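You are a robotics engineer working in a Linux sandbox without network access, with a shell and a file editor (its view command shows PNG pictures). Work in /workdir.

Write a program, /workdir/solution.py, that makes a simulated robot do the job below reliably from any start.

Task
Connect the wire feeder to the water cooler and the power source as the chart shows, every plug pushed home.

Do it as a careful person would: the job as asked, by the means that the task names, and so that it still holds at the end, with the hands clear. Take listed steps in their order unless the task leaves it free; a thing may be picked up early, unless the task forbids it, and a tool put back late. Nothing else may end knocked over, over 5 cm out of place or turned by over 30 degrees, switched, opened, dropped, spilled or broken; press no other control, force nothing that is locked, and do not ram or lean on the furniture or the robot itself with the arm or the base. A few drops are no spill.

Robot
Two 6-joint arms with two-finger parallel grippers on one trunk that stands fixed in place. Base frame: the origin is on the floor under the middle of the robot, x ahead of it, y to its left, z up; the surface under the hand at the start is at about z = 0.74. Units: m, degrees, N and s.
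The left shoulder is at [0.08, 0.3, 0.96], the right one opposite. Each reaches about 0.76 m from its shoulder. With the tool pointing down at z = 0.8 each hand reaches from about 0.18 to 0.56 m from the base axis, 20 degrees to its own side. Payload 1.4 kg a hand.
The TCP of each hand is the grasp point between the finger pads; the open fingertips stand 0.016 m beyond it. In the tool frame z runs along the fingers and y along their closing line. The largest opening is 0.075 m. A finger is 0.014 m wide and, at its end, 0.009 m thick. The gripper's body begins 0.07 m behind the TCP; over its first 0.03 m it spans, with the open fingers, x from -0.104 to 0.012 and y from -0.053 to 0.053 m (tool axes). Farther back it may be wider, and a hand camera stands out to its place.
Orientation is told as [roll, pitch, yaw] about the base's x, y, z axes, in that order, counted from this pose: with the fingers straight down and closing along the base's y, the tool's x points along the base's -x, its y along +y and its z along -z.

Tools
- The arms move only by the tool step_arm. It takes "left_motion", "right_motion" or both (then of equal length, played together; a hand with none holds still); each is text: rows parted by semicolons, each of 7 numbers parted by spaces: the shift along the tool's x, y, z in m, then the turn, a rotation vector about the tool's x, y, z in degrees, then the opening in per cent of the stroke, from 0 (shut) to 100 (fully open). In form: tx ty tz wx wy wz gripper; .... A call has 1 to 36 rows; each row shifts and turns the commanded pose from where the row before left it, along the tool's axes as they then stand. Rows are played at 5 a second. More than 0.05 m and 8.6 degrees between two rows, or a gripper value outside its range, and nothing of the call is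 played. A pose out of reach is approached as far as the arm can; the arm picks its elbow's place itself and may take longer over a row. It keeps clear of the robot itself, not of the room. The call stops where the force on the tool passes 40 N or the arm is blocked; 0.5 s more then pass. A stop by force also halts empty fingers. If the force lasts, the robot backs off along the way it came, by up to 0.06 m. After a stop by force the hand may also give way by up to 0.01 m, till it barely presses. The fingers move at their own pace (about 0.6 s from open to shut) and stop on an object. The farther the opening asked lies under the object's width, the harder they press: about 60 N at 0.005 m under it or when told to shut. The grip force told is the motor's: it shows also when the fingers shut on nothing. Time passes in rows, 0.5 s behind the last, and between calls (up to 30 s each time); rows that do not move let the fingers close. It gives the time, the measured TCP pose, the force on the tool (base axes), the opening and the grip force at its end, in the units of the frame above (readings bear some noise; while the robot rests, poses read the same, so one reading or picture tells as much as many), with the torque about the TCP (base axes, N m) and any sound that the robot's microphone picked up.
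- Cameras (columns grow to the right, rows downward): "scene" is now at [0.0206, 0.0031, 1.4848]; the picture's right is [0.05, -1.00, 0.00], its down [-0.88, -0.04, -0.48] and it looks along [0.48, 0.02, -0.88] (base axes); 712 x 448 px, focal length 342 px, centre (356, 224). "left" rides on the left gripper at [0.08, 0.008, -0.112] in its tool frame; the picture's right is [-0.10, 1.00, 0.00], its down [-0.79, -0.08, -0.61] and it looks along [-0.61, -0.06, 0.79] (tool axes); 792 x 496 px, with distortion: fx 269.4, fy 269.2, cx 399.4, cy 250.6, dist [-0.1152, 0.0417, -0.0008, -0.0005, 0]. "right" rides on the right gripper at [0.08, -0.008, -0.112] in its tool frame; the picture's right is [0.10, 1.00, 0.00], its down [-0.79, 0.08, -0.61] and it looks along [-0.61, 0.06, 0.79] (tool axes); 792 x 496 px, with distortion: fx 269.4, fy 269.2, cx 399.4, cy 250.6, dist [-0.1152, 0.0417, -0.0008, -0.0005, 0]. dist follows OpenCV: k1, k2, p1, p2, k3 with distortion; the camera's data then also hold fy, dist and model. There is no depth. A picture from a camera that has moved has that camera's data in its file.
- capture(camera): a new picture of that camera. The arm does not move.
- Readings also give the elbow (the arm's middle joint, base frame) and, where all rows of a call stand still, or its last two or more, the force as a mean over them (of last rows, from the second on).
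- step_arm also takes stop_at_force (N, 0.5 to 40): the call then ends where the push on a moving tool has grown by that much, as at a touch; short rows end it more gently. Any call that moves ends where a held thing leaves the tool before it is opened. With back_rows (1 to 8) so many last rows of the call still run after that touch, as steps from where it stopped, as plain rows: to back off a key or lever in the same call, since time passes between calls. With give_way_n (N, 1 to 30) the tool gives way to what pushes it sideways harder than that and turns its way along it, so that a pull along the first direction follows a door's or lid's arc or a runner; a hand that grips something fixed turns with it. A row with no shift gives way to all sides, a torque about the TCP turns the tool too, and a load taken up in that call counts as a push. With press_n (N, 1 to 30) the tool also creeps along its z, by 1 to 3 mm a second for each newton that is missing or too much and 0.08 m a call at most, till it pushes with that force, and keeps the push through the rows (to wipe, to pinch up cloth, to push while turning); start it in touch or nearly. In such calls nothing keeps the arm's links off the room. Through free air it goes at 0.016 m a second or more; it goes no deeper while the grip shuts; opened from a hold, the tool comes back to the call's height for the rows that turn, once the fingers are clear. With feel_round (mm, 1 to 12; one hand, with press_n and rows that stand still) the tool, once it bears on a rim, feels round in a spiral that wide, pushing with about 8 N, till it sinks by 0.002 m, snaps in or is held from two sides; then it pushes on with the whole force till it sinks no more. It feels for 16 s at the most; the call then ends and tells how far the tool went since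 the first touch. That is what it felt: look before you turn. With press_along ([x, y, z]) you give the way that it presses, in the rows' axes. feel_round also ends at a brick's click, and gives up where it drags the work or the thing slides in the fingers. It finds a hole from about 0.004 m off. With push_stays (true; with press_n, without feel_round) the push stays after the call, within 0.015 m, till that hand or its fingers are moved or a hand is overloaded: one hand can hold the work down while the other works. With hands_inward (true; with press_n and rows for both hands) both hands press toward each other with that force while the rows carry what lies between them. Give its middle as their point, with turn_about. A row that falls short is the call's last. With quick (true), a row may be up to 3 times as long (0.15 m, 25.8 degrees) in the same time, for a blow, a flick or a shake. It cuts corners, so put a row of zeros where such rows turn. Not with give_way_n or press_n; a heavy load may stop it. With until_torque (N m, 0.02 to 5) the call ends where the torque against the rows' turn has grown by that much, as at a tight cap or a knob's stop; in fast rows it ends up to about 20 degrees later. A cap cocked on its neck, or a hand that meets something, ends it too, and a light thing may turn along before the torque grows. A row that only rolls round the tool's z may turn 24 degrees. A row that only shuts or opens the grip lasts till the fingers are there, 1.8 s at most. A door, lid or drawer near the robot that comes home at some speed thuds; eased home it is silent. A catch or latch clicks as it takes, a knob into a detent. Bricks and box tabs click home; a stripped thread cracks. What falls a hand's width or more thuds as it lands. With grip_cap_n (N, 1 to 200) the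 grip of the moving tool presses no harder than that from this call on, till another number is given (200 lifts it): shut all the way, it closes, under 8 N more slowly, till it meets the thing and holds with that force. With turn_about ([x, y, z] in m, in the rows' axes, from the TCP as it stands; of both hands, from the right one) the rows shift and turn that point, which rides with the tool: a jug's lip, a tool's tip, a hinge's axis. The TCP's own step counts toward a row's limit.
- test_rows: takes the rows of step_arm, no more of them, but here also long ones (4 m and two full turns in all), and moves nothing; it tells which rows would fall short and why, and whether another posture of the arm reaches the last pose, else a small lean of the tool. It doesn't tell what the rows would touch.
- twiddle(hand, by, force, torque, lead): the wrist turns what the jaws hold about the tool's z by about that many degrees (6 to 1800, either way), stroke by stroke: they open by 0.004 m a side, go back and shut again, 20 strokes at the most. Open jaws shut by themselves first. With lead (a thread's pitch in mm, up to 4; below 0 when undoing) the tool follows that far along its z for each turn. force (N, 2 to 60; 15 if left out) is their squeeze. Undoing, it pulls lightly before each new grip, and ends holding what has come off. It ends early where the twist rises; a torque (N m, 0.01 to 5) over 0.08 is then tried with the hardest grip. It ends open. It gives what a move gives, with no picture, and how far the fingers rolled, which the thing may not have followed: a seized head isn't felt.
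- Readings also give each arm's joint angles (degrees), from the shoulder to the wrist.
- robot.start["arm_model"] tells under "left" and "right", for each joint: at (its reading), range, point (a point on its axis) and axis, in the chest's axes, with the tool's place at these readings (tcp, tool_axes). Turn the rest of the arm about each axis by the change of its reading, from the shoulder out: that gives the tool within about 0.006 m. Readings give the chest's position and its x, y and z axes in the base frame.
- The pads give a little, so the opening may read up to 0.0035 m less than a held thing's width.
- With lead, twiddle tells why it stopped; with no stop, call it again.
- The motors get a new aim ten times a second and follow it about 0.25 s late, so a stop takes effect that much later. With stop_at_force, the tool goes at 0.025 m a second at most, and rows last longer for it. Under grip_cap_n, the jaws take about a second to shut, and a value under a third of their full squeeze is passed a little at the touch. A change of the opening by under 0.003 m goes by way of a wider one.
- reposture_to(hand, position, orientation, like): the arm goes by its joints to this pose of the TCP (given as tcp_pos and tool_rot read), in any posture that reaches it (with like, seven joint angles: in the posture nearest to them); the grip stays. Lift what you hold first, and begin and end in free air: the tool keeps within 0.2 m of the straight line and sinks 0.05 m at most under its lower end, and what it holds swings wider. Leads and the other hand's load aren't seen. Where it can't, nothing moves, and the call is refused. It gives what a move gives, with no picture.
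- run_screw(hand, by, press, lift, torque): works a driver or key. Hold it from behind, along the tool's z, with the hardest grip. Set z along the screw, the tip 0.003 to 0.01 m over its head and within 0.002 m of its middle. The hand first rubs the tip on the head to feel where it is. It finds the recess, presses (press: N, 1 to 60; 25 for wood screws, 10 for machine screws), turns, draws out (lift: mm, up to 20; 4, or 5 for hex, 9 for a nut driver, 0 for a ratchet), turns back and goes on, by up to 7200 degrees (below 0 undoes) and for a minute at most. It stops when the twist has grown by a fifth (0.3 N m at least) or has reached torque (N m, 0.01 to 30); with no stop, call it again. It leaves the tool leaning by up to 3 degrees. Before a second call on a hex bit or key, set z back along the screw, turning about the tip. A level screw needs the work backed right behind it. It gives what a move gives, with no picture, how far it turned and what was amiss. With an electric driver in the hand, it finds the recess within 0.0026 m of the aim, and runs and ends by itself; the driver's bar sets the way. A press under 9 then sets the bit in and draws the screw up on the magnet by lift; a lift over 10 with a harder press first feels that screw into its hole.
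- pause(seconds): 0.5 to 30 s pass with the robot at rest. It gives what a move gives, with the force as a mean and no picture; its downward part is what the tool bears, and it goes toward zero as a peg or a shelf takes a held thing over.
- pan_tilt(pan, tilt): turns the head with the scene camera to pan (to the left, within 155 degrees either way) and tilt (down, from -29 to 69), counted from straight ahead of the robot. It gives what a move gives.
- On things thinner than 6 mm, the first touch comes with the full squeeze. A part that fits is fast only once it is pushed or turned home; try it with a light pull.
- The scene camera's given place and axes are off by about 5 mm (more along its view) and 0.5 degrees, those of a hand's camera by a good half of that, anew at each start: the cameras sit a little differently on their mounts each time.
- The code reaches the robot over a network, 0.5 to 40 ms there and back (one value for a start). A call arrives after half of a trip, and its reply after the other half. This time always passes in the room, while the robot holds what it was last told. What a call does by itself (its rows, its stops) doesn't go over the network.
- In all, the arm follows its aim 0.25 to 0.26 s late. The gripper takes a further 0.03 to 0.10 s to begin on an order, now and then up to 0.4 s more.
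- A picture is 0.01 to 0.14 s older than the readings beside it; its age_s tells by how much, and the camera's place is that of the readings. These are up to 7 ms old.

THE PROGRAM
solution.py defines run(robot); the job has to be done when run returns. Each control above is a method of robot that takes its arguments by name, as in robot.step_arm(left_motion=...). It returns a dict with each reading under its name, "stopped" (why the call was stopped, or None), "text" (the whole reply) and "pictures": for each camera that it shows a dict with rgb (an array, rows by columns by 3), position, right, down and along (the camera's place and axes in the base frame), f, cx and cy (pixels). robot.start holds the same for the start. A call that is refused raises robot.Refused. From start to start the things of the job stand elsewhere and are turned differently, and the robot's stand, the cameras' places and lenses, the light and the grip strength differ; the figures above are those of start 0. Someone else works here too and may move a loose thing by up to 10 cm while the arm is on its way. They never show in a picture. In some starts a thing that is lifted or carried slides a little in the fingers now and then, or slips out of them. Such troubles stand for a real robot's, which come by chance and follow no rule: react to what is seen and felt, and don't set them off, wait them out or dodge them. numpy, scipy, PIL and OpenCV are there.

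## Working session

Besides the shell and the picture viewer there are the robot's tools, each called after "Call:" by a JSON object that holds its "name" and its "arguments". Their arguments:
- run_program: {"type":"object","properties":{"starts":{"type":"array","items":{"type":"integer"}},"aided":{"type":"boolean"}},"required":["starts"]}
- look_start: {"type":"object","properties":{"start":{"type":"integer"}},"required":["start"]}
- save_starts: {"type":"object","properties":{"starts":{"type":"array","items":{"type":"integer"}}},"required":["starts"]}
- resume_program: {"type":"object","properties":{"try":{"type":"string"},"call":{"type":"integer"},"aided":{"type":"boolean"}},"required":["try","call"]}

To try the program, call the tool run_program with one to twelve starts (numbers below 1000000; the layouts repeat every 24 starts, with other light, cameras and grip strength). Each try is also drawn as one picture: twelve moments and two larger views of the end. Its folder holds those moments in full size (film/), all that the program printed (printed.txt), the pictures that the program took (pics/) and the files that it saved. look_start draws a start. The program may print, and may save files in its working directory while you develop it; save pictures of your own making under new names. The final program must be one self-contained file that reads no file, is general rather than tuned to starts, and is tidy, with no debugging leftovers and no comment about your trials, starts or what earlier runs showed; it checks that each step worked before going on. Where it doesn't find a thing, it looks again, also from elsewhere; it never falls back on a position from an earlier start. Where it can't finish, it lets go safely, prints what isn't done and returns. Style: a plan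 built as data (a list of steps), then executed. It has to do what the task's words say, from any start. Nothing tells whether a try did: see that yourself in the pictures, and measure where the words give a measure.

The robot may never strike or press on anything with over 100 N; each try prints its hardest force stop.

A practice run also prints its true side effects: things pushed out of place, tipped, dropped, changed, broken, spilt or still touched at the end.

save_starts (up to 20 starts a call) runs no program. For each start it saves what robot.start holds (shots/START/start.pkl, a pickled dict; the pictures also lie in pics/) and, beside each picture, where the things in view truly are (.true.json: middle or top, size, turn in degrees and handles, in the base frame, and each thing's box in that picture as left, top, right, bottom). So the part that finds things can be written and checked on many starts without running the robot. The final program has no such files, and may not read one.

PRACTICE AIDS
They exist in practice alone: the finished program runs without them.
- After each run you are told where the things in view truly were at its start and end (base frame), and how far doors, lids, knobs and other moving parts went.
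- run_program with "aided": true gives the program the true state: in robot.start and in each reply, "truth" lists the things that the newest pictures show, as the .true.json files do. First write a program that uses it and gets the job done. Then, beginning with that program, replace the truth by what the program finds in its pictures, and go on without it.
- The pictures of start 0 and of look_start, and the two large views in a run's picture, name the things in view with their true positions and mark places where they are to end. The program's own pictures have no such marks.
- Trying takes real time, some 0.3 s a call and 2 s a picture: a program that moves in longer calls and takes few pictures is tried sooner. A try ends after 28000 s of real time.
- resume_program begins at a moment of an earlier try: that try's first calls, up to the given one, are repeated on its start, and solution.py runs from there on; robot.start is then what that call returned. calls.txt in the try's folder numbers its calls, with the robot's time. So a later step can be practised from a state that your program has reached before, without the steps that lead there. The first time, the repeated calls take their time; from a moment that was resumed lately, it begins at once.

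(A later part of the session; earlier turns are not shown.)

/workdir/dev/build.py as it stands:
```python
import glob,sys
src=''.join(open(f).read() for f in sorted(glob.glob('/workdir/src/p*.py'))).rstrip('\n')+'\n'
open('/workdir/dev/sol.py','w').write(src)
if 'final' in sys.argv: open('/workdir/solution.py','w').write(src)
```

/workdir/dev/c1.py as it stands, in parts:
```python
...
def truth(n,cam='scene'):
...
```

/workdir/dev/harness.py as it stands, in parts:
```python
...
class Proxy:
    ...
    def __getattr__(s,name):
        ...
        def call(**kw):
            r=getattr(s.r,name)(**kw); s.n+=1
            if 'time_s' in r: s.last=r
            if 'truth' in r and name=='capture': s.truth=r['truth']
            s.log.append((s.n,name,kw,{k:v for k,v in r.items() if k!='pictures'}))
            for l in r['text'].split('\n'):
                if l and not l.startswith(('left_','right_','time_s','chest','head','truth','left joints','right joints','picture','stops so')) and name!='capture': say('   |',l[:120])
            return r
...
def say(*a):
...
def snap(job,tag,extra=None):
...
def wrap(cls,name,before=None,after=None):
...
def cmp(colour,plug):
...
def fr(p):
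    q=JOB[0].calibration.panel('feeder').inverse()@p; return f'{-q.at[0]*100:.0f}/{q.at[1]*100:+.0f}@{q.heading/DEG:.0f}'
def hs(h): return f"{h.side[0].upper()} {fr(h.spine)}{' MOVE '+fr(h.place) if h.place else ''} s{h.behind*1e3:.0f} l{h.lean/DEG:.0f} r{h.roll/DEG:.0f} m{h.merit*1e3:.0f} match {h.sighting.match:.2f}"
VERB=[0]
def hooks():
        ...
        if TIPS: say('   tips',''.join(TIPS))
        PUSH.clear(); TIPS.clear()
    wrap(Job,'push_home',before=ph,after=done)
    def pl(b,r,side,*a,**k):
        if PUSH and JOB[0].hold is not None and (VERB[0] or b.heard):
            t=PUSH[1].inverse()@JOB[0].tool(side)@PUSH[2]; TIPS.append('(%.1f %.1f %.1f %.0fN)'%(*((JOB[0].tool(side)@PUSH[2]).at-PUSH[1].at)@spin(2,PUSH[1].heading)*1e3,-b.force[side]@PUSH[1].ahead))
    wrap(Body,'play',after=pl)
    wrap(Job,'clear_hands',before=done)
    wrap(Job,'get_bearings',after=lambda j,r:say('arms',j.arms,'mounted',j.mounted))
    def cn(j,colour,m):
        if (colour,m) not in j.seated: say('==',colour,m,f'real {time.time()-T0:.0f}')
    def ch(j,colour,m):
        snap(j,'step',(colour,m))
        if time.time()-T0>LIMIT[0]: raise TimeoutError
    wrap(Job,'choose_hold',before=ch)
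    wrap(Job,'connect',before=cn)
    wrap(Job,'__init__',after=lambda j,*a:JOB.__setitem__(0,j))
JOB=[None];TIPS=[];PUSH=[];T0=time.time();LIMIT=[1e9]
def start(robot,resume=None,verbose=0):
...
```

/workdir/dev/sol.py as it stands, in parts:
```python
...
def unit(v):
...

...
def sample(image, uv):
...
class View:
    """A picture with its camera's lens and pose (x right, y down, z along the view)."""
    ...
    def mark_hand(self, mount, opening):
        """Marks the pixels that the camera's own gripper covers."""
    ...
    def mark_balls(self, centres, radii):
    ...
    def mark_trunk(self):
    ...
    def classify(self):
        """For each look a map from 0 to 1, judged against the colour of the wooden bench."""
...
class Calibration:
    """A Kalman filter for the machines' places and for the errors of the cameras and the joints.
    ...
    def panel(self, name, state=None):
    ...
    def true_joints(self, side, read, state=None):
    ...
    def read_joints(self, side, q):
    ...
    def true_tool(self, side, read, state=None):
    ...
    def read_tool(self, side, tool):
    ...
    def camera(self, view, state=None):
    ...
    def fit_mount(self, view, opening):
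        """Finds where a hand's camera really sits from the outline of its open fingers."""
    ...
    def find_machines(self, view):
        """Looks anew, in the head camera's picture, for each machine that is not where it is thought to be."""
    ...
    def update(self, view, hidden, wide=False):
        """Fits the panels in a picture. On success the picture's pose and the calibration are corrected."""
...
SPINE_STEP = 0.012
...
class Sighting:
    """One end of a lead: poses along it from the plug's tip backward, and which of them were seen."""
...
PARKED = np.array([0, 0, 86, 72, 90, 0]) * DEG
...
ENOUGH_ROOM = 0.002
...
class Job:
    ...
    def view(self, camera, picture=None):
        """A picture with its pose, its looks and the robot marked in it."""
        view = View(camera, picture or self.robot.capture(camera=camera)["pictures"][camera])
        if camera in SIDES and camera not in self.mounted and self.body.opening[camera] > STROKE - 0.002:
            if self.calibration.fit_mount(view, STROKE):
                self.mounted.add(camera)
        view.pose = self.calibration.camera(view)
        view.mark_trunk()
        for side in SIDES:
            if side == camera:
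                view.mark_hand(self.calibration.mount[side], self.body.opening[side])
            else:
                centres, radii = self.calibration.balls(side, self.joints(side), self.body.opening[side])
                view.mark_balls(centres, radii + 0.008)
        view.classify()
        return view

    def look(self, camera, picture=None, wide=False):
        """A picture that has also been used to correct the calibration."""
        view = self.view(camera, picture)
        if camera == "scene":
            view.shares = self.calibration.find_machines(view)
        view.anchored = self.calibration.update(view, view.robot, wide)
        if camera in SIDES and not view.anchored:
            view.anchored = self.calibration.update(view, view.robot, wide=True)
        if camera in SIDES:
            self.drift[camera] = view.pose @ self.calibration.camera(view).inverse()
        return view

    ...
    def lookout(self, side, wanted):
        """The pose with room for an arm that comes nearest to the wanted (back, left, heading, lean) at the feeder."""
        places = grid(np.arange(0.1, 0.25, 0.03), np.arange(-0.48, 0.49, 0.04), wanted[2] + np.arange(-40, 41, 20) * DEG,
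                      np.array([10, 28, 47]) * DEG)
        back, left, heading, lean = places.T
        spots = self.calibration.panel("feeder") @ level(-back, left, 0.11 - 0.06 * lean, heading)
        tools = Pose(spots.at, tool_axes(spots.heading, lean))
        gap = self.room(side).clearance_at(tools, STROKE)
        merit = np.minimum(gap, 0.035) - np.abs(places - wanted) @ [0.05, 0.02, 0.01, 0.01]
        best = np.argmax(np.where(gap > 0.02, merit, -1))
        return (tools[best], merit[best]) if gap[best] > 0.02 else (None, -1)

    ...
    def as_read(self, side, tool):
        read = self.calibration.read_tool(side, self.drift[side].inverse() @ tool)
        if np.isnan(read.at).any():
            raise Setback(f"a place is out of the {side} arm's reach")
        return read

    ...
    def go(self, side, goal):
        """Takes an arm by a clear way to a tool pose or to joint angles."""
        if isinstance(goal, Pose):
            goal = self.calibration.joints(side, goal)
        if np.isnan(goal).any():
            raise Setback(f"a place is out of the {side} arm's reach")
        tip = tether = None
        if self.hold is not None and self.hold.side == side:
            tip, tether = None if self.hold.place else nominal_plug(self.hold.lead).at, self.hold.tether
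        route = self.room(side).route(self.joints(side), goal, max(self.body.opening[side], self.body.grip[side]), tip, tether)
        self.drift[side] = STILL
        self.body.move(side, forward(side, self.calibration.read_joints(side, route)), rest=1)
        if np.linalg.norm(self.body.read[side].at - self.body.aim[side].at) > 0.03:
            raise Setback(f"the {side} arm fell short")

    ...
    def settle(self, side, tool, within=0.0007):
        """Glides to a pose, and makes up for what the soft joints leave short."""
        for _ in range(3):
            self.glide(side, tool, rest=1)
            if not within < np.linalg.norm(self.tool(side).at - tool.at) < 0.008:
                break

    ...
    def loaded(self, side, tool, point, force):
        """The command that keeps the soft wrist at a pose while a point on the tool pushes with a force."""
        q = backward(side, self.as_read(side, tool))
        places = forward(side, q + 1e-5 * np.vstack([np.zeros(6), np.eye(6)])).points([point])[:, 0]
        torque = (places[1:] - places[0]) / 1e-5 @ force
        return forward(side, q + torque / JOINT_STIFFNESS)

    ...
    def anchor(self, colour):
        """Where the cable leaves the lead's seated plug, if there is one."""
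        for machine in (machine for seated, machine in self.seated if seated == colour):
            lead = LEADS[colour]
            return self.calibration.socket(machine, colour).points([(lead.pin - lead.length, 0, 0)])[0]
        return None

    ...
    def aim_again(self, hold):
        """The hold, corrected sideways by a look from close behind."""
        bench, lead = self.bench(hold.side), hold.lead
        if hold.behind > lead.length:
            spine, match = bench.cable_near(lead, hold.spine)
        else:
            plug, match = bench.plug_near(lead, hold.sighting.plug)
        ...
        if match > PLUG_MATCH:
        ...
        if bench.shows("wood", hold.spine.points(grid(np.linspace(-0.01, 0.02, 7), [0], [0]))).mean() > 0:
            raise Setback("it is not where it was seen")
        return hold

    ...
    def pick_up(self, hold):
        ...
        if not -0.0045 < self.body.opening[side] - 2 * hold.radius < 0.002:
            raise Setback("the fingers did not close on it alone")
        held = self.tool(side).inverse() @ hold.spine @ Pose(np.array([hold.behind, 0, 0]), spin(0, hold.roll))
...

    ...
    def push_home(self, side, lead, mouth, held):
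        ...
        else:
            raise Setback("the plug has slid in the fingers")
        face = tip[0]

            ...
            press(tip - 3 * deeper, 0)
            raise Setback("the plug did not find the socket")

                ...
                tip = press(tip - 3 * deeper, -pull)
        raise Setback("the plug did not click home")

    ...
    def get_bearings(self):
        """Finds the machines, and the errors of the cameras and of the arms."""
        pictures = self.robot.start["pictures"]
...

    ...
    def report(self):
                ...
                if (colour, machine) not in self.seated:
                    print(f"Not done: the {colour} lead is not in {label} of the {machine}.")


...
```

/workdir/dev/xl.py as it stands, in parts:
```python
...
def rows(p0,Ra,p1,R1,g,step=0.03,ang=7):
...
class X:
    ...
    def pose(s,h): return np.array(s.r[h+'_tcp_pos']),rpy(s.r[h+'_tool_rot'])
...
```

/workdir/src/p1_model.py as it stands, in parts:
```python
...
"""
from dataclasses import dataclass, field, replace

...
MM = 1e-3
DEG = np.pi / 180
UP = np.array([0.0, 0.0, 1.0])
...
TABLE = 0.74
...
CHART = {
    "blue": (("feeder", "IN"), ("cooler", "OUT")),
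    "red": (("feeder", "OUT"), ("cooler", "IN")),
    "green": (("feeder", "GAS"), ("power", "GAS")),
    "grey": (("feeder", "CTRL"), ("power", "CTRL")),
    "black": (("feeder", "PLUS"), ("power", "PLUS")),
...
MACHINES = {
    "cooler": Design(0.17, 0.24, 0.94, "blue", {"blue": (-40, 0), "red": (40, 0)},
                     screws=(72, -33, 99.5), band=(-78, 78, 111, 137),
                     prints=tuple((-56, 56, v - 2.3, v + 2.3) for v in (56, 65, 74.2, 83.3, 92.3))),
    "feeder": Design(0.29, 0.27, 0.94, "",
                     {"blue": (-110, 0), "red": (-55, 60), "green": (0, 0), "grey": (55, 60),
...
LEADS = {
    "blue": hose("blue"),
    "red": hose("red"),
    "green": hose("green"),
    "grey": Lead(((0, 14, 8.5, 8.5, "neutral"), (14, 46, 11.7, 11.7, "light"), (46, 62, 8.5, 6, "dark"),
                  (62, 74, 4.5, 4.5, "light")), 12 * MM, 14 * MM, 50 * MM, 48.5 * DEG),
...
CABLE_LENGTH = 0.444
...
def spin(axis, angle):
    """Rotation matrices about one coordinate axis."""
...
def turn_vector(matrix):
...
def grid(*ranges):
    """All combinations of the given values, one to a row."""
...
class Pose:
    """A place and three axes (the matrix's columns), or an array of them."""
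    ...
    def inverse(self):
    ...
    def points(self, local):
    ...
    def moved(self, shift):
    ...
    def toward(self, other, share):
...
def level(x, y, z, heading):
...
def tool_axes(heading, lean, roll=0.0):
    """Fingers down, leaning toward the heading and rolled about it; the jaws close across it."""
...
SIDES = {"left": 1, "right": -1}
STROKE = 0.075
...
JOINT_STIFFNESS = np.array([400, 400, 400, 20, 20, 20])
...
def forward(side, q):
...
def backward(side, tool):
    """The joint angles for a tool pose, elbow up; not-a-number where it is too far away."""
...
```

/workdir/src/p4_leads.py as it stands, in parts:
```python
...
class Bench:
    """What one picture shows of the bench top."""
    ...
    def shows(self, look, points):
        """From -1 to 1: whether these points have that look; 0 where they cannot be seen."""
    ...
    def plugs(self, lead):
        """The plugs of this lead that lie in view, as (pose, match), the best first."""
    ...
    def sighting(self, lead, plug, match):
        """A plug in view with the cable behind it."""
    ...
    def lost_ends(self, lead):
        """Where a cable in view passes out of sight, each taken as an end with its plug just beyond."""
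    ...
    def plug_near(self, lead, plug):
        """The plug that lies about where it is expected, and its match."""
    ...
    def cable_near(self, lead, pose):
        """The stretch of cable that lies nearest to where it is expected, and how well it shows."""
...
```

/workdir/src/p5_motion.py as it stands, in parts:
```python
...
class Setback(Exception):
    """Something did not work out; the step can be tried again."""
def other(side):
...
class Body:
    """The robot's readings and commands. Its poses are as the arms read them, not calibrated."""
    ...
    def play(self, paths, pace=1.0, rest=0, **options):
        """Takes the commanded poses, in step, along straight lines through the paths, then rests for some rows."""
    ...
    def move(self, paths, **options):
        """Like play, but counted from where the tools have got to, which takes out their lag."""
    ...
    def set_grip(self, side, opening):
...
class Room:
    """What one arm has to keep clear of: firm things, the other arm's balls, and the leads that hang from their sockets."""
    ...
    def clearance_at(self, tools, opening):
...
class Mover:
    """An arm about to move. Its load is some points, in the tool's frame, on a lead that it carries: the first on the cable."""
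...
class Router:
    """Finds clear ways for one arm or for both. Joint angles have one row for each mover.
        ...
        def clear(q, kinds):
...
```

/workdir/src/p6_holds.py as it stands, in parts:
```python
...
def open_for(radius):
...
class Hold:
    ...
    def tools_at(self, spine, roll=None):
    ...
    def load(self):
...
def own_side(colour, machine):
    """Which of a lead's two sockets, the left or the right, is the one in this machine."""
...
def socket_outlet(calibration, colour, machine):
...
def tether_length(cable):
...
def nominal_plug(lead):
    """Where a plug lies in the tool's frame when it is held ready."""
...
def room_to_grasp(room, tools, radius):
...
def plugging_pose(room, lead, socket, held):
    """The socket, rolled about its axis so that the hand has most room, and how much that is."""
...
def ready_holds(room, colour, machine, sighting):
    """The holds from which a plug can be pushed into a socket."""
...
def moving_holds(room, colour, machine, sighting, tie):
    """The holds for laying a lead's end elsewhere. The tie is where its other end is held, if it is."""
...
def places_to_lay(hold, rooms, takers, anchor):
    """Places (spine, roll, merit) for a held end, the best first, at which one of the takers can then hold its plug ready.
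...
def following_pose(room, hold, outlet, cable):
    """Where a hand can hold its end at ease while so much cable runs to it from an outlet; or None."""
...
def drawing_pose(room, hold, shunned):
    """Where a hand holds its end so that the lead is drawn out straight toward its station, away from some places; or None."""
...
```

```bash
cd /workdir; cat > src/p7_job.py <<'EOF'
# ------------------------------------------------------------------------------ the job

STILL = level(0, 0, 0, 0)
MOVES = 22
PLUG_MATCH = 0.25
STROKES = 22
NUDGES, PUSHES, PULLS = (8, 14), (20, 26, 32, 37), (4, 10, 16, 22)  # newtons


class Job:
    def __init__(self, robot):
        self.robot = robot
        self.body = Body(robot)
        mounts = {side: self.body.read[side].inverse() @ View(side, robot.start["pictures"][side]).read for side in SIDES}
        self.calibration = Calibration(self.body.read, mounts)
        self.drift = {side: STILL for side in SIDES}
        self.mounted = set()
        self.arms = []
        self.seated = []
        self.holds = {}
        self.tried = []
        self.drawn_to = []
        self.way_out = {}

    # --- seeing

    def view(self, camera, picture=None):
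        """A picture with its pose, its looks and the robot marked in it."""
        view = View(camera, picture or self.robot.capture(camera=camera)["pictures"][camera])
        if camera in SIDES and camera not in self.mounted and self.body.opening[camera] > STROKE - 0.002:
            if self.calibration.fit_mount(view, STROKE):
                self.mounted.add(camera)
        view.pose = self.calibration.camera(view)
        view.mark_trunk()
        for side in SIDES:
            if side == camera:
                view.mark_hand(self.calibration.mount[side], self.body.opening[side])
            else:
                centres, radii = self.balls(side)
                view.mark_balls(centres, radii + 0.008)
        view.classify()
        return view

    def look(self, camera, picture=None, wide=False):
        """A picture that has also been used to correct the calibration."""
        view = self.view(camera, picture)
        if camera == "scene" and not self.holds:
            self.calibration.find_machines(view)
        view.anchored = self.calibration.update(view, view.robot, wide)
        if camera in SIDES and not view.anchored:
            view.anchored = self.calibration.update(view, view.robot, wide=True)
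        if camera in SIDES:
            self.drift[camera] = view.pose @ self.calibration.camera(view).inverse()
        return view

    def bench(self, camera):
        return Bench(self.look(camera), self.calibration, self.seated)

    def lookout(self, side, wanted):
        """The pose with room for an arm that comes nearest to the wanted (back, left, heading, lean) at the feeder."""
        places = grid(np.arange(0.1, 0.25, 0.03), np.arange(-0.48, 0.49, 0.04), wanted[2] + np.arange(-40, 41, 20) * DEG,
                      np.array([10, 28, 47]) * DEG)
        back, left, heading, lean = places.T
        spots = self.calibration.panel("feeder") @ level(-back, left, 0.11 - 0.06 * lean, heading)
        tools = Pose(spots.at, tool_axes(spots.heading, lean))
        gap = self.room(side).clearance_at(tools, STROKE)
        merit = np.minimum(gap, 0.035) - np.abs(places - wanted) @ [0.05, 0.02, 0.01, 0.01]
        best = np.argmax(np.where(gap > 0.02, merit, -1))
        return (tools[best], merit[best]) if gap[best] > 0.02 else (None, -1)

    def benches(self, ways):
        """The bench as the head sees it, then as a free hand sees it toward the left (1) or the right (-1)."""
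        yield self.bench("scene")
        for way in ways:
            lookouts = {side: self.lookout(side, (0.17, -0.05 * way, 90 * DEG * way, 28 * DEG))
                        for side in self.arms if side not in self.holds}
            side = max(lookouts, key=lambda side: lookouts[side][1])
            if lookouts[side][0] is not None:
                self.go({side: lookouts[side][0]})
                bench = self.bench(side)
                self.park(side)
                yield bench

    # --- moving

    def joints(self, side):
        return self.calibration.true_joints(side, self.body.read[side])

    def balls(self, side):
        return self.calibration.balls(side, self.joints(side), self.body.opening[side])

    def tool(self, side):
        return self.drift[side] @ self.calibration.true_tool(side, self.body.read[side])

    def as_read(self, side, tool):
        read = self.calibration.read_tool(side, self.drift[side].inverse() @ tool)
        if np.isnan(read.at).any():
            raise Setback(f"a place is out of the {side} arm's reach")
        return read

    def room(self, side, alone=False):
        return Room(side, self.calibration, self.seated, None if alone else self.balls(other(side)))

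    def room_beside(self, side, far_tool):
        """An arm's room when the other arm's tool is at a pose."""
        far = other(side)
        return Room(side, self.calibration, self.seated, self.calibration.balls(far, self.calibration.joints(far, far_tool), 0.03))

    def anchor(self, colour):
        """Where the cable leaves the lead's seated plug, if there is one."""
        return next((socket_outlet(self.calibration, *end) for end in self.seated if end[0] == colour), None)

    def outlet(self, side):
        return self.holds[side].outlet(self.tool(side) @ self.holds[side].in_hand)

    def go(self, goals):
        """Takes one arm or both by a clear way to tool poses."""
        goal = np.array([self.calibration.joints(side, tool) for side, tool in goals.items()])
        if np.isnan(goal).any():
            raise Setback("a place is out of reach")
        movers = [Mover(self.room(side, alone=len(goals) == 2), max(self.body.opening[side], self.body.grip[side]),
                        self.holds[side].load if side in self.holds else np.zeros((0, 3))) for side in goals]
        ties = []
        for side in set(goals) & set(self.holds):
            ties = [self.anchor(self.holds[side].colour), *(self.outlet(far) for far in self.holds if far not in goals)]
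        ties = [tie.points([(STIFF_END, 0, 0)])[0] for tie in ties if tie]
        cable = CABLE_LENGTH + sum(hold.cable - CABLE_LENGTH for hold in self.holds.values())
        route = Router(movers, ties, tether_length(cable)).route(np.array([self.joints(side) for side in goals]), goal)
        self.drift.update({side: STILL for side in goals})
        self.body.move({side: forward(side, self.calibration.read_joints(side, route[:, i])) for i, side in enumerate(goals)}, rest=1)
        for side in goals:
            if np.linalg.norm(self.body.read[side].at - self.body.aim[side].at) > 0.03:
                raise Setback(f"the {side} arm fell short")

    def glide(self, side, *tools, pace=0.5, **options):
        self.body.move({side: [self.as_read(side, tool) for tool in tools]}, pace=pace, **options)

    def settle(self, side, tool, within=0.0007):
        """Glides to a pose, and makes up for what the soft joints leave short."""
        for _ in range(3):
            self.glide(side, tool, rest=1)
            if not within < np.linalg.norm(self.tool(side).at - tool.at) < 0.008:
                break

    def park(self, side):
        missing = PARKED - self.calibration.read_joints(side, self.joints(side))
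        if np.abs(missing).max() > 6 * DEG:
            self.go({side: self.calibration.tool(side, self.joints(side) + missing)})

    def loaded(self, side, tool, point, force):
        """The command that keeps the soft wrist at a pose while a point on the tool pushes with a force."""
        q = backward(side, self.as_read(side, tool))
        places = forward(side, q + 1e-5 * np.vstack([np.zeros(6), np.eye(6)])).points([point])[:, 0]
        torque = (places[1:] - places[0]) / 1e-5 @ force
        return forward(side, q + torque / JOINT_STIFFNESS)

    # --- choosing what to take

    def takers(self, colour, machine):
        """The arms that can push a plug into this socket."""
        lead, socket = LEADS[colour], self.calibration.socket(machine, colour)
        return [side for side in self.arms
                if plugging_pose(self.room(side, alone=True), lead, socket, nominal_plug(lead))[1] > ENOUGH_ROOM]

    def ends_to_hold(self, colour):
        """By machine, the arms that may hold the ends needed for the next socket: if they can, one arm has each free end."""
        takers = {machine: self.takers(colour, machine) for machine, _ in CHART[colour] if (colour, machine) not in self.seated}
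        if len(takers) == 2 and all(own_side(colour, machine) in takers[machine] for machine in takers):
            return {machine: [own_side(colour, machine)] for machine in MACHINES if machine in takers}
        return dict(list(takers.items())[:1])

    def free_end(self, bench, colour, machine, tie):
        """The sighting of the end that is to go into this machine, or None. The tie is where the other end is held, if it is."""
        lead = LEADS[colour]
        ends = [bench.sighting(lead, plug, match) for plug, match in bench.plugs(lead) if match > PLUG_MATCH]
        ends = sorted((end for end in ends if end.credit > PLUG_MATCH - 0.1), key=lambda end: -end.credit)
        if tie:
            ends = [end for end in ends if 0.15 < np.linalg.norm((end.plug.at - tie.at)[:2]) < CABLE_LENGTH + lead.length + 0.01]
            ends = ends or sorted(bench.lost_ends(lead), key=lambda end: -np.linalg.norm(end.plug.at - tie.at))
            return ends[0] if ends else None
        if len(ends) < 2:
            ends += [lost for lost in bench.lost_ends(lead) if all(np.linalg.norm(lost.plug.at - end.plug.at) > 0.2 for end in ends)]
        outward = SIDES[own_side(colour, machine)] * self.calibration.panel("feeder").axes[:, 1]
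        if len(ends) == 1 and (ends[0].plug.at - ends[0].spine.at[-1]) @ outward < 0:
            return None
        return max(ends[:2], key=lambda end: end.plug.at @ outward, default=None)

    def laying(self, hold):
        """How a held end can be laid down: the roll, the spine and, if the other hand has the other end, where that goes; or None."""
        partner = self.holds.get(other(hold.side))
        rooms = {side: self.room(side, alone=True) for side in SIDES}
        takers = self.ends_to_hold(hold.colour).get(hold.machine) or [hold.side]
        for spine, roll, _ in places_to_lay(hold, rooms, takers, self.anchor(hold.colour)):
            if not partner:
                return roll, spine, {}
            room = self.room_beside(partner.side, hold.tools_at(spine, roll)[1])
            tool = following_pose(room, partner, hold.outlet(spine), hold.cable + partner.cable - CABLE_LENGTH)
            if tool:
                return roll, spine, {partner.side: tool}
        return None

    def best_hold(self, holds):
        """The best of the holds that lead on, shunning those like one that has been tried; or None."""
        def merit(hold):
            alike = [tried for tried in self.tried if (tried.side, tried.ready) == (hold.side, hold.ready)
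                     and np.linalg.norm(tried.spine.at - hold.spine.at) < 0.025]
            return hold.merit - 0.008 * len(alike) ** 2

        kinds = set()
        for hold in sorted(holds, key=merit, reverse=True):
            kind = hold.side, hold.flip, hold.lean > 10 * DEG
            if hold.ready or (kind not in kinds and self.laying(hold)):
                return hold
            kinds.add(kind)
        return None

    def choose_hold(self, colour, machine, takers):
        """The next hold on the way to having this machine's end of the lead ready in the hand of a taker; or None."""
        tie = self.anchor(colour) or next(map(self.outlet, self.holds), None)
        way = SIDES[own_side(colour, machine)]
        for bench in self.benches([way] * bool(self.drawn_to[1:]) if self.holds else (way, -way)):
            end = self.free_end(bench, colour, machine, tie)
            if end:
                rooms = {side: self.room(side) for side in self.arms if side not in self.holds}
                holds = [hold for room in rooms.values() for hold in moving_holds(room, colour, machine, end, tie)]
                if end.match > 0:
                    holds += [hold for side in takers for hold in ready_holds(rooms[side], colour, machine, end)]
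                hold = self.best_hold(holds)
                if hold:
                    return hold
        return None

    # --- handling leads

    def aim_again(self, hold):
        """The hold, corrected sideways by a look from close behind."""
        bench, lead = self.bench(hold.side), hold.lead
        if hold.behind > lead.length:
            spine, match = bench.cable_near(lead, hold.spine)
        else:
            plug, match = bench.plug_near(lead, hold.sighting.plug)
            spine = plug @ hold.sighting.plug.inverse() @ hold.spine
        if match > PLUG_MATCH:
            spine = spine.moved((spine.inverse() @ hold.spine).at[0] * spine.ahead)
            if room_to_grasp(self.room(hold.side), hold.tools_at(spine), hold.radius) > -0.001:
                return replace(hold, spine=spine)
        if bench.shows("wood", hold.spine.points(grid(np.linspace(-0.015, 0.015, 7), [0], [0]))).mean() > 0:
            raise Setback("it is not where it was seen")
        return hold

    def touch_down(self, side, tool, above):
        """Lowers the tool to a pose, or till it bears on something. Returns how far it stays above the pose."""
        self.way_out[side] = above
        self.glide(side, tool.toward(above, 0.85), tool.toward(above, 0.55), rest=1)
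        with suppress(Setback):
            self.glide(side, tool, pace=0.1, stop_at_force=15)
        return (self.tool(side).at - tool.at)[2]

    def pick_up(self, hold):
        side = hold.side
        self.tried.append(hold)
        self.body.grip[side] = open_for(hold.radius)
        self.go({side: hold.tools_at(hold.spine)[1]})
        hold = self.aim_again(hold)
        too_high = self.touch_down(side, *hold.tools_at(hold.spine))
        self.body.set_grip(side, 0)
        width = self.body.opening[side]
        if not -0.0045 < width - 2 * hold.radius < 0.002:
            raise Setback("the fingers did not close on it alone")
        plug = self.tool(side).inverse() @ hold.spine @ Pose(np.array([hold.behind, 0, 0]), spin(0, hold.roll))
        plug = Pose(plug.at * [1, 0, 1], spin(1, np.arctan2(plug.ahead[0], plug.ahead[2]) - np.pi / 2))
        self.holds[side] = replace(hold, plug=plug, width=width, ready=hold.ready and too_high < 0.005)
        self.back_away()

    def put_down(self, hold):
        """Lays a held end where its plug can then be taken ready; failing that, back where it was."""
        roll, spine, following = self.laying(hold) or (hold.roll, hold.spine, {})
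        tool, above = hold.tools_at(spine, roll)
        self.go({hold.side: above, **following})
        self.touch_down(hold.side, tool.toward(above, 0.04), above)
        del self.holds[hold.side]

    def draw_straight(self, hold):
        """Pulls a lead by its held end toward the station, each time to a new place, which shifts its other end."""
        tool = drawing_pose(self.room(hold.side), hold, self.drawn_to)
        if not tool:
            raise Setback("there is no room to draw it out")
        self.drawn_to.append(tool.at)
        self.go({hold.side: tool})

    def plug_in(self, hold):
        """Takes a held plug to its socket, with the other end following if that is held too, and pushes it home."""
        side, lead, partner = hold.side, hold.lead, self.holds.get(other(hold.side))

        def mouth_now():
            return plugging_pose(self.room(side, alone=True), lead, self.calibration.socket(hold.machine, hold.colour), hold.plug)[0]

        mouth = mouth_now()
        goals = {side: mouth.moved(0.008 * UP - 0.028 * mouth.ahead) @ hold.plug.inverse()}
        hold.ready = False
        if partner:
            goals[partner.side] = following_pose(self.room_beside(partner.side, goals[side]), partner,
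                                                 socket_outlet(self.calibration, hold.colour, hold.machine), CABLE_LENGTH)
            if not goals[partner.side]:
                raise Setback("there is no room for the hand with the other end")
        self.go(goals)
        if abs(self.body.opening[side] - hold.width) > 0.002:
            raise Setback("the plug has slid in the fingers")
        self.look(side)
        mouth = mouth_now()
        self.way_out[side] = mouth.moved(-0.03 * mouth.ahead) @ hold.plug.inverse()
        self.push_home(side, lead, mouth, hold.plug)
        self.seated.append((hold.colour, hold.machine))
        del self.holds[side]
        self.way_out[side] = self.tool(side).moved(0.035 * mouth.axes[:, 2] - 0.02 * mouth.ahead)

    def push_home(self, side, lead, mouth, plug):
        """Feels for the socket with short strokes of the plug's tip, and pushes the plug in till it clicks."""
        frame = level(*mouth.at, mouth.heading)
        ahead = np.array([0.001, 0, 0])

        def tool_at(place):
            return mouth.moved(frame.axes @ place) @ plug.inverse()

        def press(*places, force=0):
            """Aims the tip at places in the socket's frame, bearing on with a force. Returns where it gets to."""
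            commands = [self.loaded(side, tool_at(place + wind_up), plug.at, force * mouth.ahead) @ lag for place in places]
            self.body.play({side: commands}, pace=0.12)
            return (frame.inverse() @ self.tool(side) @ plug).at

        def drive(tip, forces, enough):
            """Pushes with each force for as long as the plug goes on, till it clicks or is deep enough."""
            for force in forces:
                last = -1
                while last + 0.001 < tip[0] < enough and "snap" not in self.body.heard:
                    last, tip = tip[0], press(tip + 2 * ahead, force=force)
            return tip

        spots = MM * grid([0], np.arange(-8, 8.1, 0.5), np.arange(-8, 10.1, 0.5))
        prior = (1 + np.square((spots - MM * np.array([0, SIDES[side], 1.5])) / 0.005).sum(1)) ** -2
        self.settle(side, tool_at(spots[np.argmax(prior)] - 14 * ahead))
        lag, wind_up = self.body.read[side].inverse() @ self.body.aim[side], np.zeros(3)
        misses = []
        for _ in range(STROKES):
            rim, chance = min((miss[0] for miss in misses), default=0.001), prior.copy()
            for miss in misses:
                apart = np.square(spots - miss)[:, 1:].sum(1)
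                chance *= 1 - 0.9 * np.exp(-apart / 0.002 ** 2)
                if miss[0] > rim + 0.001:
                    chance *= 0.2 + np.exp(-apart / 0.003 ** 2)
            aim = spots[np.argmax(chance)] + [rim, 0, 0]
            wind_up += (aim - press(aim - 9 * ahead, aim - 9 * ahead, aim - 4 * ahead)) * [0, 1, 1]
            tip = touch = press(aim + 3 * ahead)
            if tip[0] > rim + 0.0012:
                tip = drive(tip, NUDGES, rim + 0.005)
            if tip[0] >= rim + 0.005:
                break
            misses.append(np.r_[max(touch[0], tip[0] - 0.001), touch[1:]])
        else:
            raise Setback("the plug did not find the socket")

        tip = drive(tip, NUDGES + PUSHES, rim + lead.pin + 0.015)
        if "snap" in self.body.heard:
            press(tip)
            return
        for pull in PULLS:
            if tip[0] > rim:
                tip = press(tip - 6 * ahead, force=-pull)
        raise Setback("the plug did not click home")

    def back_away(self):
        while self.way_out:
            self.glide(*self.way_out.popitem())

    def check_holds(self):
        """Notes what has slid in the fingers or out of them."""
        for side, hold in list(self.holds.items()):
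            width = self.body.opening[side]
            if width < 0.004:
                print(f"The {hold.colour} lead has slipped out of the {side} hand.")
                del self.holds[side]
            elif abs(width - hold.width) > 0.002:
                hold.ready = False

    def free_hands(self):
        """Opens, backs away and parks each hand that has nothing to hold, in spite of setbacks."""
        for _ in range(3):
            try:
                self.check_holds()
                free = [side for side in SIDES if side not in self.holds]
                for side in free:
                    if self.body.grip[side] == 0:
                        self.body.set_grip(side, min(STROKE, self.body.opening[side] + 0.015))
                self.back_away()
                for side in free:
                    self.park(side)
                return
            except Setback as setback:
                print(f"Freeing the hands: {setback}")

    def attempt(self, action, *details):
        try:
            action(*details)
        except Setback as setback:
            print(f"Setback: {setback}")
        self.free_hands()

    def take_end(self, colour, machine, takers):
        hold = self.choose_hold(colour, machine, takers)
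        if hold:
            self.pick_up(hold)
        elif self.holds:
            self.draw_straight(*self.holds.values())
        else:
            raise Setback(f"the {colour} lead's end is not in view and in reach")

    def next_move(self, colour):
        """Does the next thing toward seating a plug: both ends are taken ready first, so that neither falls off the bench."""
        wanted = self.ends_to_hold(colour)
        missing = [machine for machine in wanted if all(hold.machine != machine for hold in self.holds.values())]
        unready = [hold for hold in self.holds.values() if not hold.ready]
        if unready:
            self.put_down(unready[-1])
        elif not missing:
            self.plug_in(min(self.holds.values(), key=lambda hold: hold.machine != "feeder"))
        elif self.holds and not self.drawn_to:
            self.draw_straight(*self.holds.values())
        else:
            self.take_end(colour, missing[0], wanted[missing[0]])

    def lay_all_down(self):
        for side in 2 * list(self.holds):
            if side in self.holds:
                self.attempt(self.put_down, self.holds[side])
        self.holds.clear()
        self.free_hands()

    def look_close(self, side):
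        tool, _ = self.lookout(side, (0.1, 0.12 * SIDES[side], 0, 47 * DEG))
        if tool:
            self.go({side: tool})
            if self.look(side, wide=True).anchored and side not in self.arms:
                self.arms.append(side)

    # --- the steps

    def get_bearings(self):
        """Finds the machines, and the errors of the cameras and of the arms."""
        pictures = self.robot.start["pictures"]
        self.look("scene", pictures["scene"])
        self.arms = [side for side in SIDES if self.look(side, pictures[side], wide=True).anchored]
        self.free_hands()
        self.look("scene")
        for side in SIDES:
            self.attempt(self.look_close, side)

    def lay_out(self, colour):
        """Brings a lead's left end to the station, where the leads that are connected before it will not cover it."""
        self.tried = []
        for _ in range(3):
            if not self.holds:
                self.attempt(self.take_end, colour, "cooler", ["left"])
        self.lay_all_down()

    def connect(self, colour):
        """Brings this lead's plugs into their sockets, unless they sit there."""
        self.tried, self.drawn_to = [], []
        for _ in range(MOVES):
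            if any((colour, machine) not in self.seated for machine, _ in CHART[colour]):
                self.attempt(self.next_move, colour)
        self.lay_all_down()

    def report(self):
        for colour, ends in CHART.items():
            for machine, label in ends:
                if (colour, machine) not in self.seated:
                    print(f"Not done: the {colour} lead is not in {label} of the {machine}.")


def make_plan():
    """Leads go in from right to left, so that their left ends stay uncovered, and lower sockets before the ones over them.
    A second round makes good what is missing."""
    first = [("connect", "black"), ("connect", "green"), ("connect", "grey")]
    last = [("connect", "blue"), ("connect", "red")]
    return [("get_bearings",), *first, ("lay_out", "red"), *last, *first, *last, ("report",)]


def run(robot):
    job = Job(robot)
    for action, *details in make_plan():
        getattr(job, action)(*details)
EOF
sed -i 's/^from dataclasses import/from contextlib import suppress\nfrom dataclasses import/' src/p1_model.py
python3 - <<'EOF'
p='/workdir/dev/harness.py'; s=open(p).read()
i=s.index('def hs(h)'); j=s.index('JOB=[None]')
s=s[:i]+'''def hs(h): return f"{h.side[0].upper()}{'!' if h.ready else '~'}{h.machine[0]} {fr(h.spine)} s{h.behind*1e3:.0f}{' flip' if h.flip else ''} l{h.lean/DEG:.0f} r{h.roll/DEG:.0f} m{h.merit*1e3:.0f} match {h.sighting.match:.2f}"
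def ts(side,tool):
    j=JOB[0]; p=tool@j.holds[side].in_hand; return f'{side[0].upper()} {fr(p)} h{(p.at[2]-TABLE)*100:.0f}'
VERB=[0]
def hooks():
    sol.print=told
    wrap(Job,'choose_hold',after=lambda j,h,*a:say('hold',hs(h),cmp(h.colour,h.sighting.plug)) if h else say('nohold'))
    wrap(Job,'aim_again',after=lambda j,h,h0:(AIM.__setitem__(0,h),say('aimed' if h is not h0 else 'BLIND',np.round((h0.spine.inverse()@h.spine).at[:2]*1e3,1),f'{(h.spine.heading-h0.spine.heading)/DEG:.1f}',cmp(h.colour,h.spine@level(h.behind,0,0,0)) if h.ready else '')))
    def grip(b,r,side,o):
        if o==0:
            j=JOB[0]; h=AIM[0]; t=h.tools_at(h.spine)[0]; e=t.inverse()@j.tool(side); say('shut',b.opening[side],'F',b.force[side],'tool err',np.round((j.tool(side).at-t.at)@h.spine.axes*1e3,1),np.round(turn_vector(e.axes)/DEG,1))
    wrap(Body,'set_grip',after=grip)
    def lk(j,v,cam,*a,**k):
        if cam!='scene':
            d=j.drift[cam]; t=j.calibration.true_tool(cam,j.body.read[cam])
            if VERB[0]>1 or not v.anchored: say('look',cam,v.anchored,'drift',np.round(((d@t).at-t.at)*1e3,1),np.round(turn_vector(d.axes)/DEG,2),np.round(j.calibration.state[Calibration.SLOTS[cam]][:6]/DEG,1))
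        elif not v.anchored: say('look scene',v.anchored)
        snap(j,'look',(cam,v.pose))
    wrap(Job,'look',after=lk)
    def ph(j,side,lead,mouth,held): snap(j,'push',(side,lead,mouth,held)); PUSH[:]=[side,mouth,held]; h=j.holds[side]; say('push',side[0].upper()+h.machine[0],'roll',round(np.arcsin(mouth.axes[2,1])/DEG),'held',np.round((nominal_plug(lead).inverse()@held).at*1e3,1),cmp(h.colour,j.tool(side)@held))
    def done(*a):
        if TIPS: say('   tips',''.join(TIPS))
        PUSH.clear(); TIPS.clear()
    wrap(Job,'push_home',before=ph,after=done)
    def pl(b,r,paths,*a,**k):
        if PUSH and (VERB[0] or b.heard):
            side=PUSH[0]; TIPS.append('(%.1f %.1f %.1f %.0fN)'%(*((JOB[0].tool(side)@PUSH[2]).at-PUSH[1].at)@spin(2,PUSH[1].heading)*1e3,-b.force[side]@PUSH[1].ahead))
    wrap(Body,'play',after=pl)
    wrap(Job,'free_hands',before=done)
    def go(j,goals):
        if set(goals)&set(j.holds): say('carry',' '.join(ts(s,t) for s,t in goals.items()))
    wrap(Job,'go',before=go)
    wrap(Job,'put_down',before=lambda j,h:say('down',h.side[0].upper()))
    wrap(Job,'draw_straight',before=lambda j,h:say('draw',h.side[0].upper()))
    wrap(Job,'get_bearings',after=lambda j,r:say('arms',j.arms,'mounted',j.mounted))
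    def cn(j,colour):
        if sum(c==colour for c,_ in j.seated)<2: say('==',colour,f'real {time.time()-T0:.0f}')
    def ch(j,colour):
        snap(j,'step',colour)
        if time.time()-T0>LIMIT[0]: raise TimeoutError
    wrap(Job,'next_move',before=ch)
    wrap(Job,'connect',before=cn); wrap(Job,'lay_out',before=cn)
    wrap(Job,'__init__',after=lambda j,*a:JOB.__setitem__(0,j))
AIM=[None]
'''+s[j:]
open(p,'w').write(s)
EOF
python3 dev/build.py; python3 -c "
import sys; sys.path.insert(0,'/workdir/dev'); import harness"; sed -n 1,30p dev/c1.py; grep -h "stopped" runs/019_start1/log.txt | head -3
```

```text
import sys,time,json; sys.path.insert(0,'/workdir/dev')
from sol import *; import pickle; from xl import rpy
from PIL import Image
def setup(n):
    s=pickle.load(open(f'/workdir/shots/{n}/start.pkl','rb'))
    T={h:Pose(np.array(s[h+'_tcp_pos']),rpy(s[h+'_tool_rot'])) for h in SIDES}
    V={k:View(k,p) for k,p in s['pictures'].items()}
    C=Calibration(T,{h:T[h].inverse()@V[h].read for h in SIDES})
    v=V['scene']; v.mark_trunk()
    for h in SIDES: v.mark_balls(*arm_balls(h,backward(h,T[h]),0.075))
    v.classify(); ok=C.find_machines(v); ok2=C.update(v,v.robot)
    return s,T,V,C,ok,ok2
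def truth(n,cam='scene'):
    T=json.load(open(f'/workdir/shots/{n}/pics/000_{cam}.true.json')); return T.get('things',T) if isinstance(T,dict) else T
def overlay(v,C,sc=1):
    im=np.clip(v.rgb*np.where(v.robot,0.6,1)[...,None]+v.robot[...,None]*np.array([50,0,50]),0,255).astype(np.uint8)
    im=cv2.resize(im,None,fx=sc,fy=sc,interpolation=cv2.INTER_CUBIC)
    for m in MACHINES:
        uv,ok=v.project(C.panel(m).points(EDGES[m][:,0]))
        for p in ((uv[ok]+.5)*sc).astype(int): im[p[1],p[0]]=(0,255,0)
    return im
if __name__=='__main__':
    ims=[];out={}
    for n in range(24):
        t=time.time(); s,T,V,C,ok,ok2=setup(n); err=[]
        for th in truth(n):
            for m,k in(('cooler','water cooler'),('feeder','wire feeder'),('power','power source')):
                if th['name']==k:
                    a=(th['yaw']+90)*DEG; p=np.array(th['centre'][:2])-th['size'][1]/2*np.array([np.cos(a),np.sin(a)])
                    err.append((m,th['size'][:2],np.round((C.panel(m).at[:2]-p)*1e3),round((C.panel(m).heading-a)/DEG,1)))
[14 34s]    | stopped in row 5 (left hand): the force on the tool passed its limit at 46 N (the readings are from after the stop); the
[14 34s] !! The blue lead at the feeder: the left arm stopped: stopped in row 5 (left hand): the force on the tool passed its limit at 46 N (the readings are from after the stop); the commanded pose is now the measured one
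[64 115s]    | stopped in row 1 (left hand): the force on the tool passed its limit at 40 N (the readings are from after the stop); the
```

```bash
cd /workdir; cat > dev/off.py <<'EOF'
"""offline: the whole job with ideal arms and a follow-the-leader rope. off.py [-v] starts"""
import sys; sys.path.insert(0,'/workdir/dev')
from e1 import *
import sol, harness as H, pickle, time, re
V='-v' in sys.argv
STEP=0.01
class FB:
    def __init__(s,W): s.W=W
    def plugs(s,lead):
        c=[k for k in LEADS if LEADS[k] is lead][0]; return [(s.W.plug(c,e),0.7) for e in (0,1) if (c,e) not in s.W.fixed]
    def sighting(s,lead,plug,match):
        c=[k for k in LEADS if LEADS[k] is lead][0]; r=s.W.rope[c]
        if np.linalg.norm(r[0]-plug.at[:2])>0.01: r=r[::-1]
        on=np.arange(lead.pin+0.014,lead.length-0.004,0.008); behind=np.r_[on,lead.length+SPINE_STEP*np.arange(1,37)]
        S=np.arange(len(r))*STEP; f=lambda b:np.stack([np.interp(b,S,r[:,0]),np.interp(b,S,r[:,1])],-1)
        p=f(behind); d=f(behind-0.01)-f(behind+0.01)
        p[:len(on)]=plug.at[:2]-on[:,None]*plug.ahead[:2]; d[:len(on)]=plug.ahead[:2]
        return Sighting(plug,match,level(p[:,0],p[:,1],TABLE+np.where(behind<lead.length,lead.radius,lead.cable_radius),np.arctan2(d[:,1],d[:,0])),behind,np.ones(len(behind),bool),s)
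    def lost_ends(s,lead): return []
    def shows(s,look,points):
        pts=np.vstack([s.W.fine(c) for c in LEADS if LEADS[c].look==look]) if look!='wood' else None
        if pts is None: return -np.ones(points.shape[:-1])
        from scipy.spatial import cKDTree
        return np.where(cKDTree(pts).query(points[...,:2])[0]<0.006,1.,-1.)
    clutter=Bench.clutter
class World:
    def __init__(s,n,job):
        T={}
        for cam in('scene','left','right'):
            for t in truth(n,cam): T[(t['name'],tuple(np.round(t.get('centre',[0]),2)))]=t
        F=job.calibration.panel('feeder'); s.rope={}; s.fixed={}
        for c,l in LEADS.items():
            ps=sorted([np.array(k[1][:2]) for k in T if k[0]==c+' plug'],key=lambda p:-p@F.axes[:2,1])
            if len(ps)<2: ps=[ps[0]+0.52*F.axes[:2,1],ps[0]]
            m=(ps[0]+ps[-1])/2; d=unit(ps[-1]-ps[0]); N=round((CABLE_LENGTH+2*l.length)/STEP)+1
            s.rope[c]=m+(np.arange(N)-(N-1)/2)[:,None]*STEP*d
    def fine(s,c): r=s.rope[c]; return np.vstack([r,(r[1:]+r[:-1])/2])
    def plug(s,c,e):
        r=s.rope[c][::1-2*e]; d=r[0]-r[6]; return level(*r[0],TABLE+LEADS[c].radius,np.arctan2(d[1],d[0]))
    def drag(s,c,e,spine,behind):
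        r=s.rope[c][::1-2*e]; k=max(round(behind/STEP)+3,9)
        r[:k]=spine.at[:2]+(behind-np.arange(k)*STEP)[:,None]*unit(spine.ahead[:2])
        if (c,1-e) in s.fixed:
            a,b=r[k-1].copy(),r[-9].copy(); ta=unit(r[k-1]-r[k-2]); tb=unit(r[-8]-r[-9]); t=np.linspace(0,1,len(r)-9-k+2)[:,None]; L=len(t)*STEP*1.1
            r[k-1:-8]=(2*t**3-3*t**2+1)*a+(t**3-2*t**2+t)*L*ta+(3*t**2-2*t**3)*b+(t**3-t**2)*L*tb
        else:
            for i in range(k,len(r)): r[i]=r[i-1]+STEP*unit(unit(r[i]-r[i-1])+0.15*unit(r[i-1]-r[i-2]))
def run(n):
    class R: Refused=Exception
    r=R(); r.start=pickle.load(open(f'/workdir/shots/{n}/start.pkl','rb')); job=Job(r); H.JOB[0]=job; job.arms=list(SIDES)
    job.look('scene',r.start['pictures']['scene']); W=World(n,job); out=[]; B=job.body; rows=[0]
    for s in SIDES: B.read[s]=forward(s,PARKED)
    def end(h): return int(own_side(h.colour,h.machine)=='right')
    def play(paths,**k):
        for poses in zip(*paths.values()):
            rows[0]+=1
            for s,p in zip(paths,poses):
                a=B.read[s]
                for t in (0.33,0.66,1):
                    B.read[s]=B.aim[s]=a.toward(p,t); h=job.holds.get(s)
                    W.fixed={**{(c,int(own_side(c,m)=='right')):1 for c,m in job.seated},**{(x.colour,end(x)):1 for x in job.holds.values()}}
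                    if h: W.drag(h.colour,end(h),job.tool(s)@h.in_hand,h.behind)
    B.play=play; cur=[None]
    def grip(s,o): B.grip[s]=o; B.opening[s]=o or 2*cur[0].radius-0.002
    B.set_grip=grip
    job.look=lambda *a,**k:None
    def bench(cam):
        W.fixed={**{(c,int(own_side(c,m)=='right')):1 for c,m in job.seated},**{(x.colour,end(x)):1 for x in job.holds.values()}}; return FB(W)
    job.bench=bench
    def aim(h): cur[0]=h; out.append(H.hs(h).split(' match')[0] if V else H.hs(h)[:2]); return h
    job.aim_again=aim
    def push(side,lead,mouth,plug): job.glide(side,mouth.moved(lead.pin*mouth.ahead)@plug.inverse()); out.append('IN')
    job.push_home=push
    go=job.go
    def go2(goals):
        if V and set(goals)&set(job.holds): out.append('>'+' '.join(H.ts(s,t) for s,t in goals.items()))
        go(goals)
    job.go=go2
    ds=job.draw_straight; job.draw_straight=lambda h:(out.append('draw'),ds(h))
    sol.print=lambda *a:out.append('!!'+a[0][-38:])
    t=time.process_time()
    for a,*d in make_plan()[1:7]:
        out.append(('\n  ' if V else '| ')+d[0]); getattr(job,a)(*d)
    print(n,len(job.seated),f'{time.process_time()-t:.0f}s rows {rows[0]}',(', ' if V else ' ').join(out),flush=True)
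for n in sys.argv[1:]:
    if n!='-v': run(int(n))
EOF
python3 dev/off.py -v 1 2>&1 | tail -30
```

```text
Still running in the background as job /tmp/bash_jobs.1000/297c8f99e3be (pid 6203).
```

```bash
kill -INT $(pgrep -f dev/off.py | tail -1); sleep 2; cat /tmp/bash_jobs.1000/297c8f99e3be/stdout | tail -30
```

```text
                                              ~~~~~~~~~~~~~~^^^^
  File "/workdir/dev/sol.py", line 1917, in connect
    self.attempt(self.next_move, colour)
    ~~~~~~~~~~~~^^^^^^^^^^^^^^^^^^^^^^^^
  File "/workdir/dev/sol.py", line 1850, in attempt
    action(*details)
    ~~~~~~^^^^^^^^^^
  File "/workdir/dev/sol.py", line 1870, in next_move
    self.put_down(unready[-1])
    ~~~~~~~~~~~~~^^^^^^^^^^^^^
  File "/workdir/dev/sol.py", line 1724, in put_down
    roll, spine, following = self.laying(hold) or (hold.roll, hold.spine, {})
                             ~~~~~~~~~~~^^^^^^
  File "/workdir/dev/sol.py", line 1640, in laying
    for spine, roll, _ in places_to_lay(hold, rooms, takers, self.anchor(hold.colour)):
                          ~~~~~~~~~~~~~^^^^^^^^^^^^^^^^^^^^^^^^^^^^^^^^^^^^^^^^^^^^^^^
  File "/workdir/dev/sol.py", line 1400, in places_to_lay
    merit -= 0.008 * bench.clutter(lead, plugs, grid(np.arange(-0.16, 0.01, 0.02), np.arange(-0.03, 0.031, 0.006)))
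                     ~~~~~~~~~~~~~^^^^^^^^^^^^^^^^^^^^^^^^^^^^^^^^^^^^^^^^^^^^^^^^^^^^^^^^^^^^^^^^^^^^^^^^^^^^^^^^^
  File "/workdir/dev/sol.py", line 950, in clutter
    return np.minimum(3 * np.max([self.shows(look, points) for look in looks], 0).clip(0).mean(-1), 1)
                                  ~~~~~~~~~~^^^^^^^^^^^^^^
  File "/workdir/dev/off.py", line 24, in shows
    return np.where(cKDTree(pts).query(points[...,:2])[0]<0.006,1.,-1.)
                    ~~~~~~~~~~~~~~~~~~^^^^^^^^^^^^^^^^
  File "scipy/spatial/_ckdtree.pyx", line 829, in scipy.spatial._ckdtree.cKDTree.query
    def _reshape_dispatcher(a, /, shape=None, order=None, *, newshape=None,
    
KeyboardInterrupt
```

```bash
cd /workdir; python3 - <<'EOF'
p='dev/off.py'; s=open(p).read()
i=s.index('    def shows('); j=s.index('    clutter=')
s=s[:i]+'''    def shows(s,look,points):
        if look not in s.im:
            im=-np.ones((1000,1000),np.float32)
            for c in LEADS:
                if LEADS[c].look==look: cv2.polylines(im,[np.rint(s.W.rope[c]*500+[200,500]).astype(np.int32)],False,1.0,5)
            s.im[look]=im
        return sample(s.im[look],points[...,:2]*500+[200,500])
'''+s[j:]
s=s.replace("def __init__(s,W): s.W=W","def __init__(s,W): s.W=W; s.im={}")
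s=s.replace("W=World(n,job); out=[];","W=World(n,job); out=Out();").replace("def run(n):","class Out(list):\n    def append(s,x):\n        if V: print(f'[{time.process_time():.0f}]',x,end=', ',flush=True)\n        else: list.append(s,x)\ndef run(n):")
open(p,'w').write(s)
EOF
OMP_NUM_THREADS=1 timeout 100 python3 dev/off.py -v 1 2>&1 | tail -30 | cut -c1-1500
```

```text
[3] 
  black, [5] L~f 26/+29@89 s34 l0 r0 m2, [5] >L 24/+43@90 h8, [6] L!f 24/+41@90 s62 l46 r0 m14, [6] draw, [7] >L 22/+52@90 h7, [8] R~p 27/+1@-91 s34 flip l0 r0 m2, [9] >R 17/-55@-110 h8 L 10/-10@20 h7, [11] R!p 16/-51@-110 s62 l46 r0 m14, [12] >L 9/-11@-0 h6 R 24/-46@-90 h7, [12] IN, [12] >R 11/-34@-1 h6, [13] IN, [14] 
  green, [16] L~f 14/+9@87 s80 flip l0 r0 m-13, [16] >L 20/+47@90 h7, [18] L!f 20/+48@90 s53 l47 r0 m14, [18] draw, [18] >L 22/+52@90 h7, [20] R~p 13/+7@-100 s28 flip l20 r0 m2, [20] >R 18/-55@-120 h7 L 10/-16@-0 h10, [31] !!Setback: there is no clear way, [34] R!p 16/-52@-120 s53 l47 r0 m14, [35] >L 8/-0@-0 h6 R 24/-32@-90 h7, [45] IN, [46] >R 10/-22@-1 h6, [47] IN, [47] 
  grey, [50] L~f 20/+23@90 s28 l0 r0 m3, [50] >L 22/+43@90 h8, [52] L!f 22/+42@90 s50 l48 r7 m12, [52] draw, [53] >L 22/+52@90 h7, [55] R~p 21/+3@-91 s28 flip l0 r0 m3, [57] >R 17/-55@-110 h8 L 10/-14@10 h10, [67] R!p 16/-52@-110 s50 l48 r-7 m12, [68] >L 8/-6@-0 h12 R 24/-38@-80 h7, [73] IN, [73] >R 10/-28@-1 h12, [74] IN, [74] 
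  red, [76] L~c 14/+30@86 s28 l0 r0 m3, [77] >L 22/+43@90 h7, [77] 
  blue, [80] L~c 8/+38@92 s28 l0 r0 m3, [81] >L 22/+43@90 h7, [83] L!c 22/+42@90 s53 l47 r0 m14, [83] draw, [84] >L 22/+52@90 h7, [87] R~f 7/+9@-88 s28 flip l0 r-15 m-1, [88] >R 17/-55@-110 h7 L 14/-18@-0 h13, 
```

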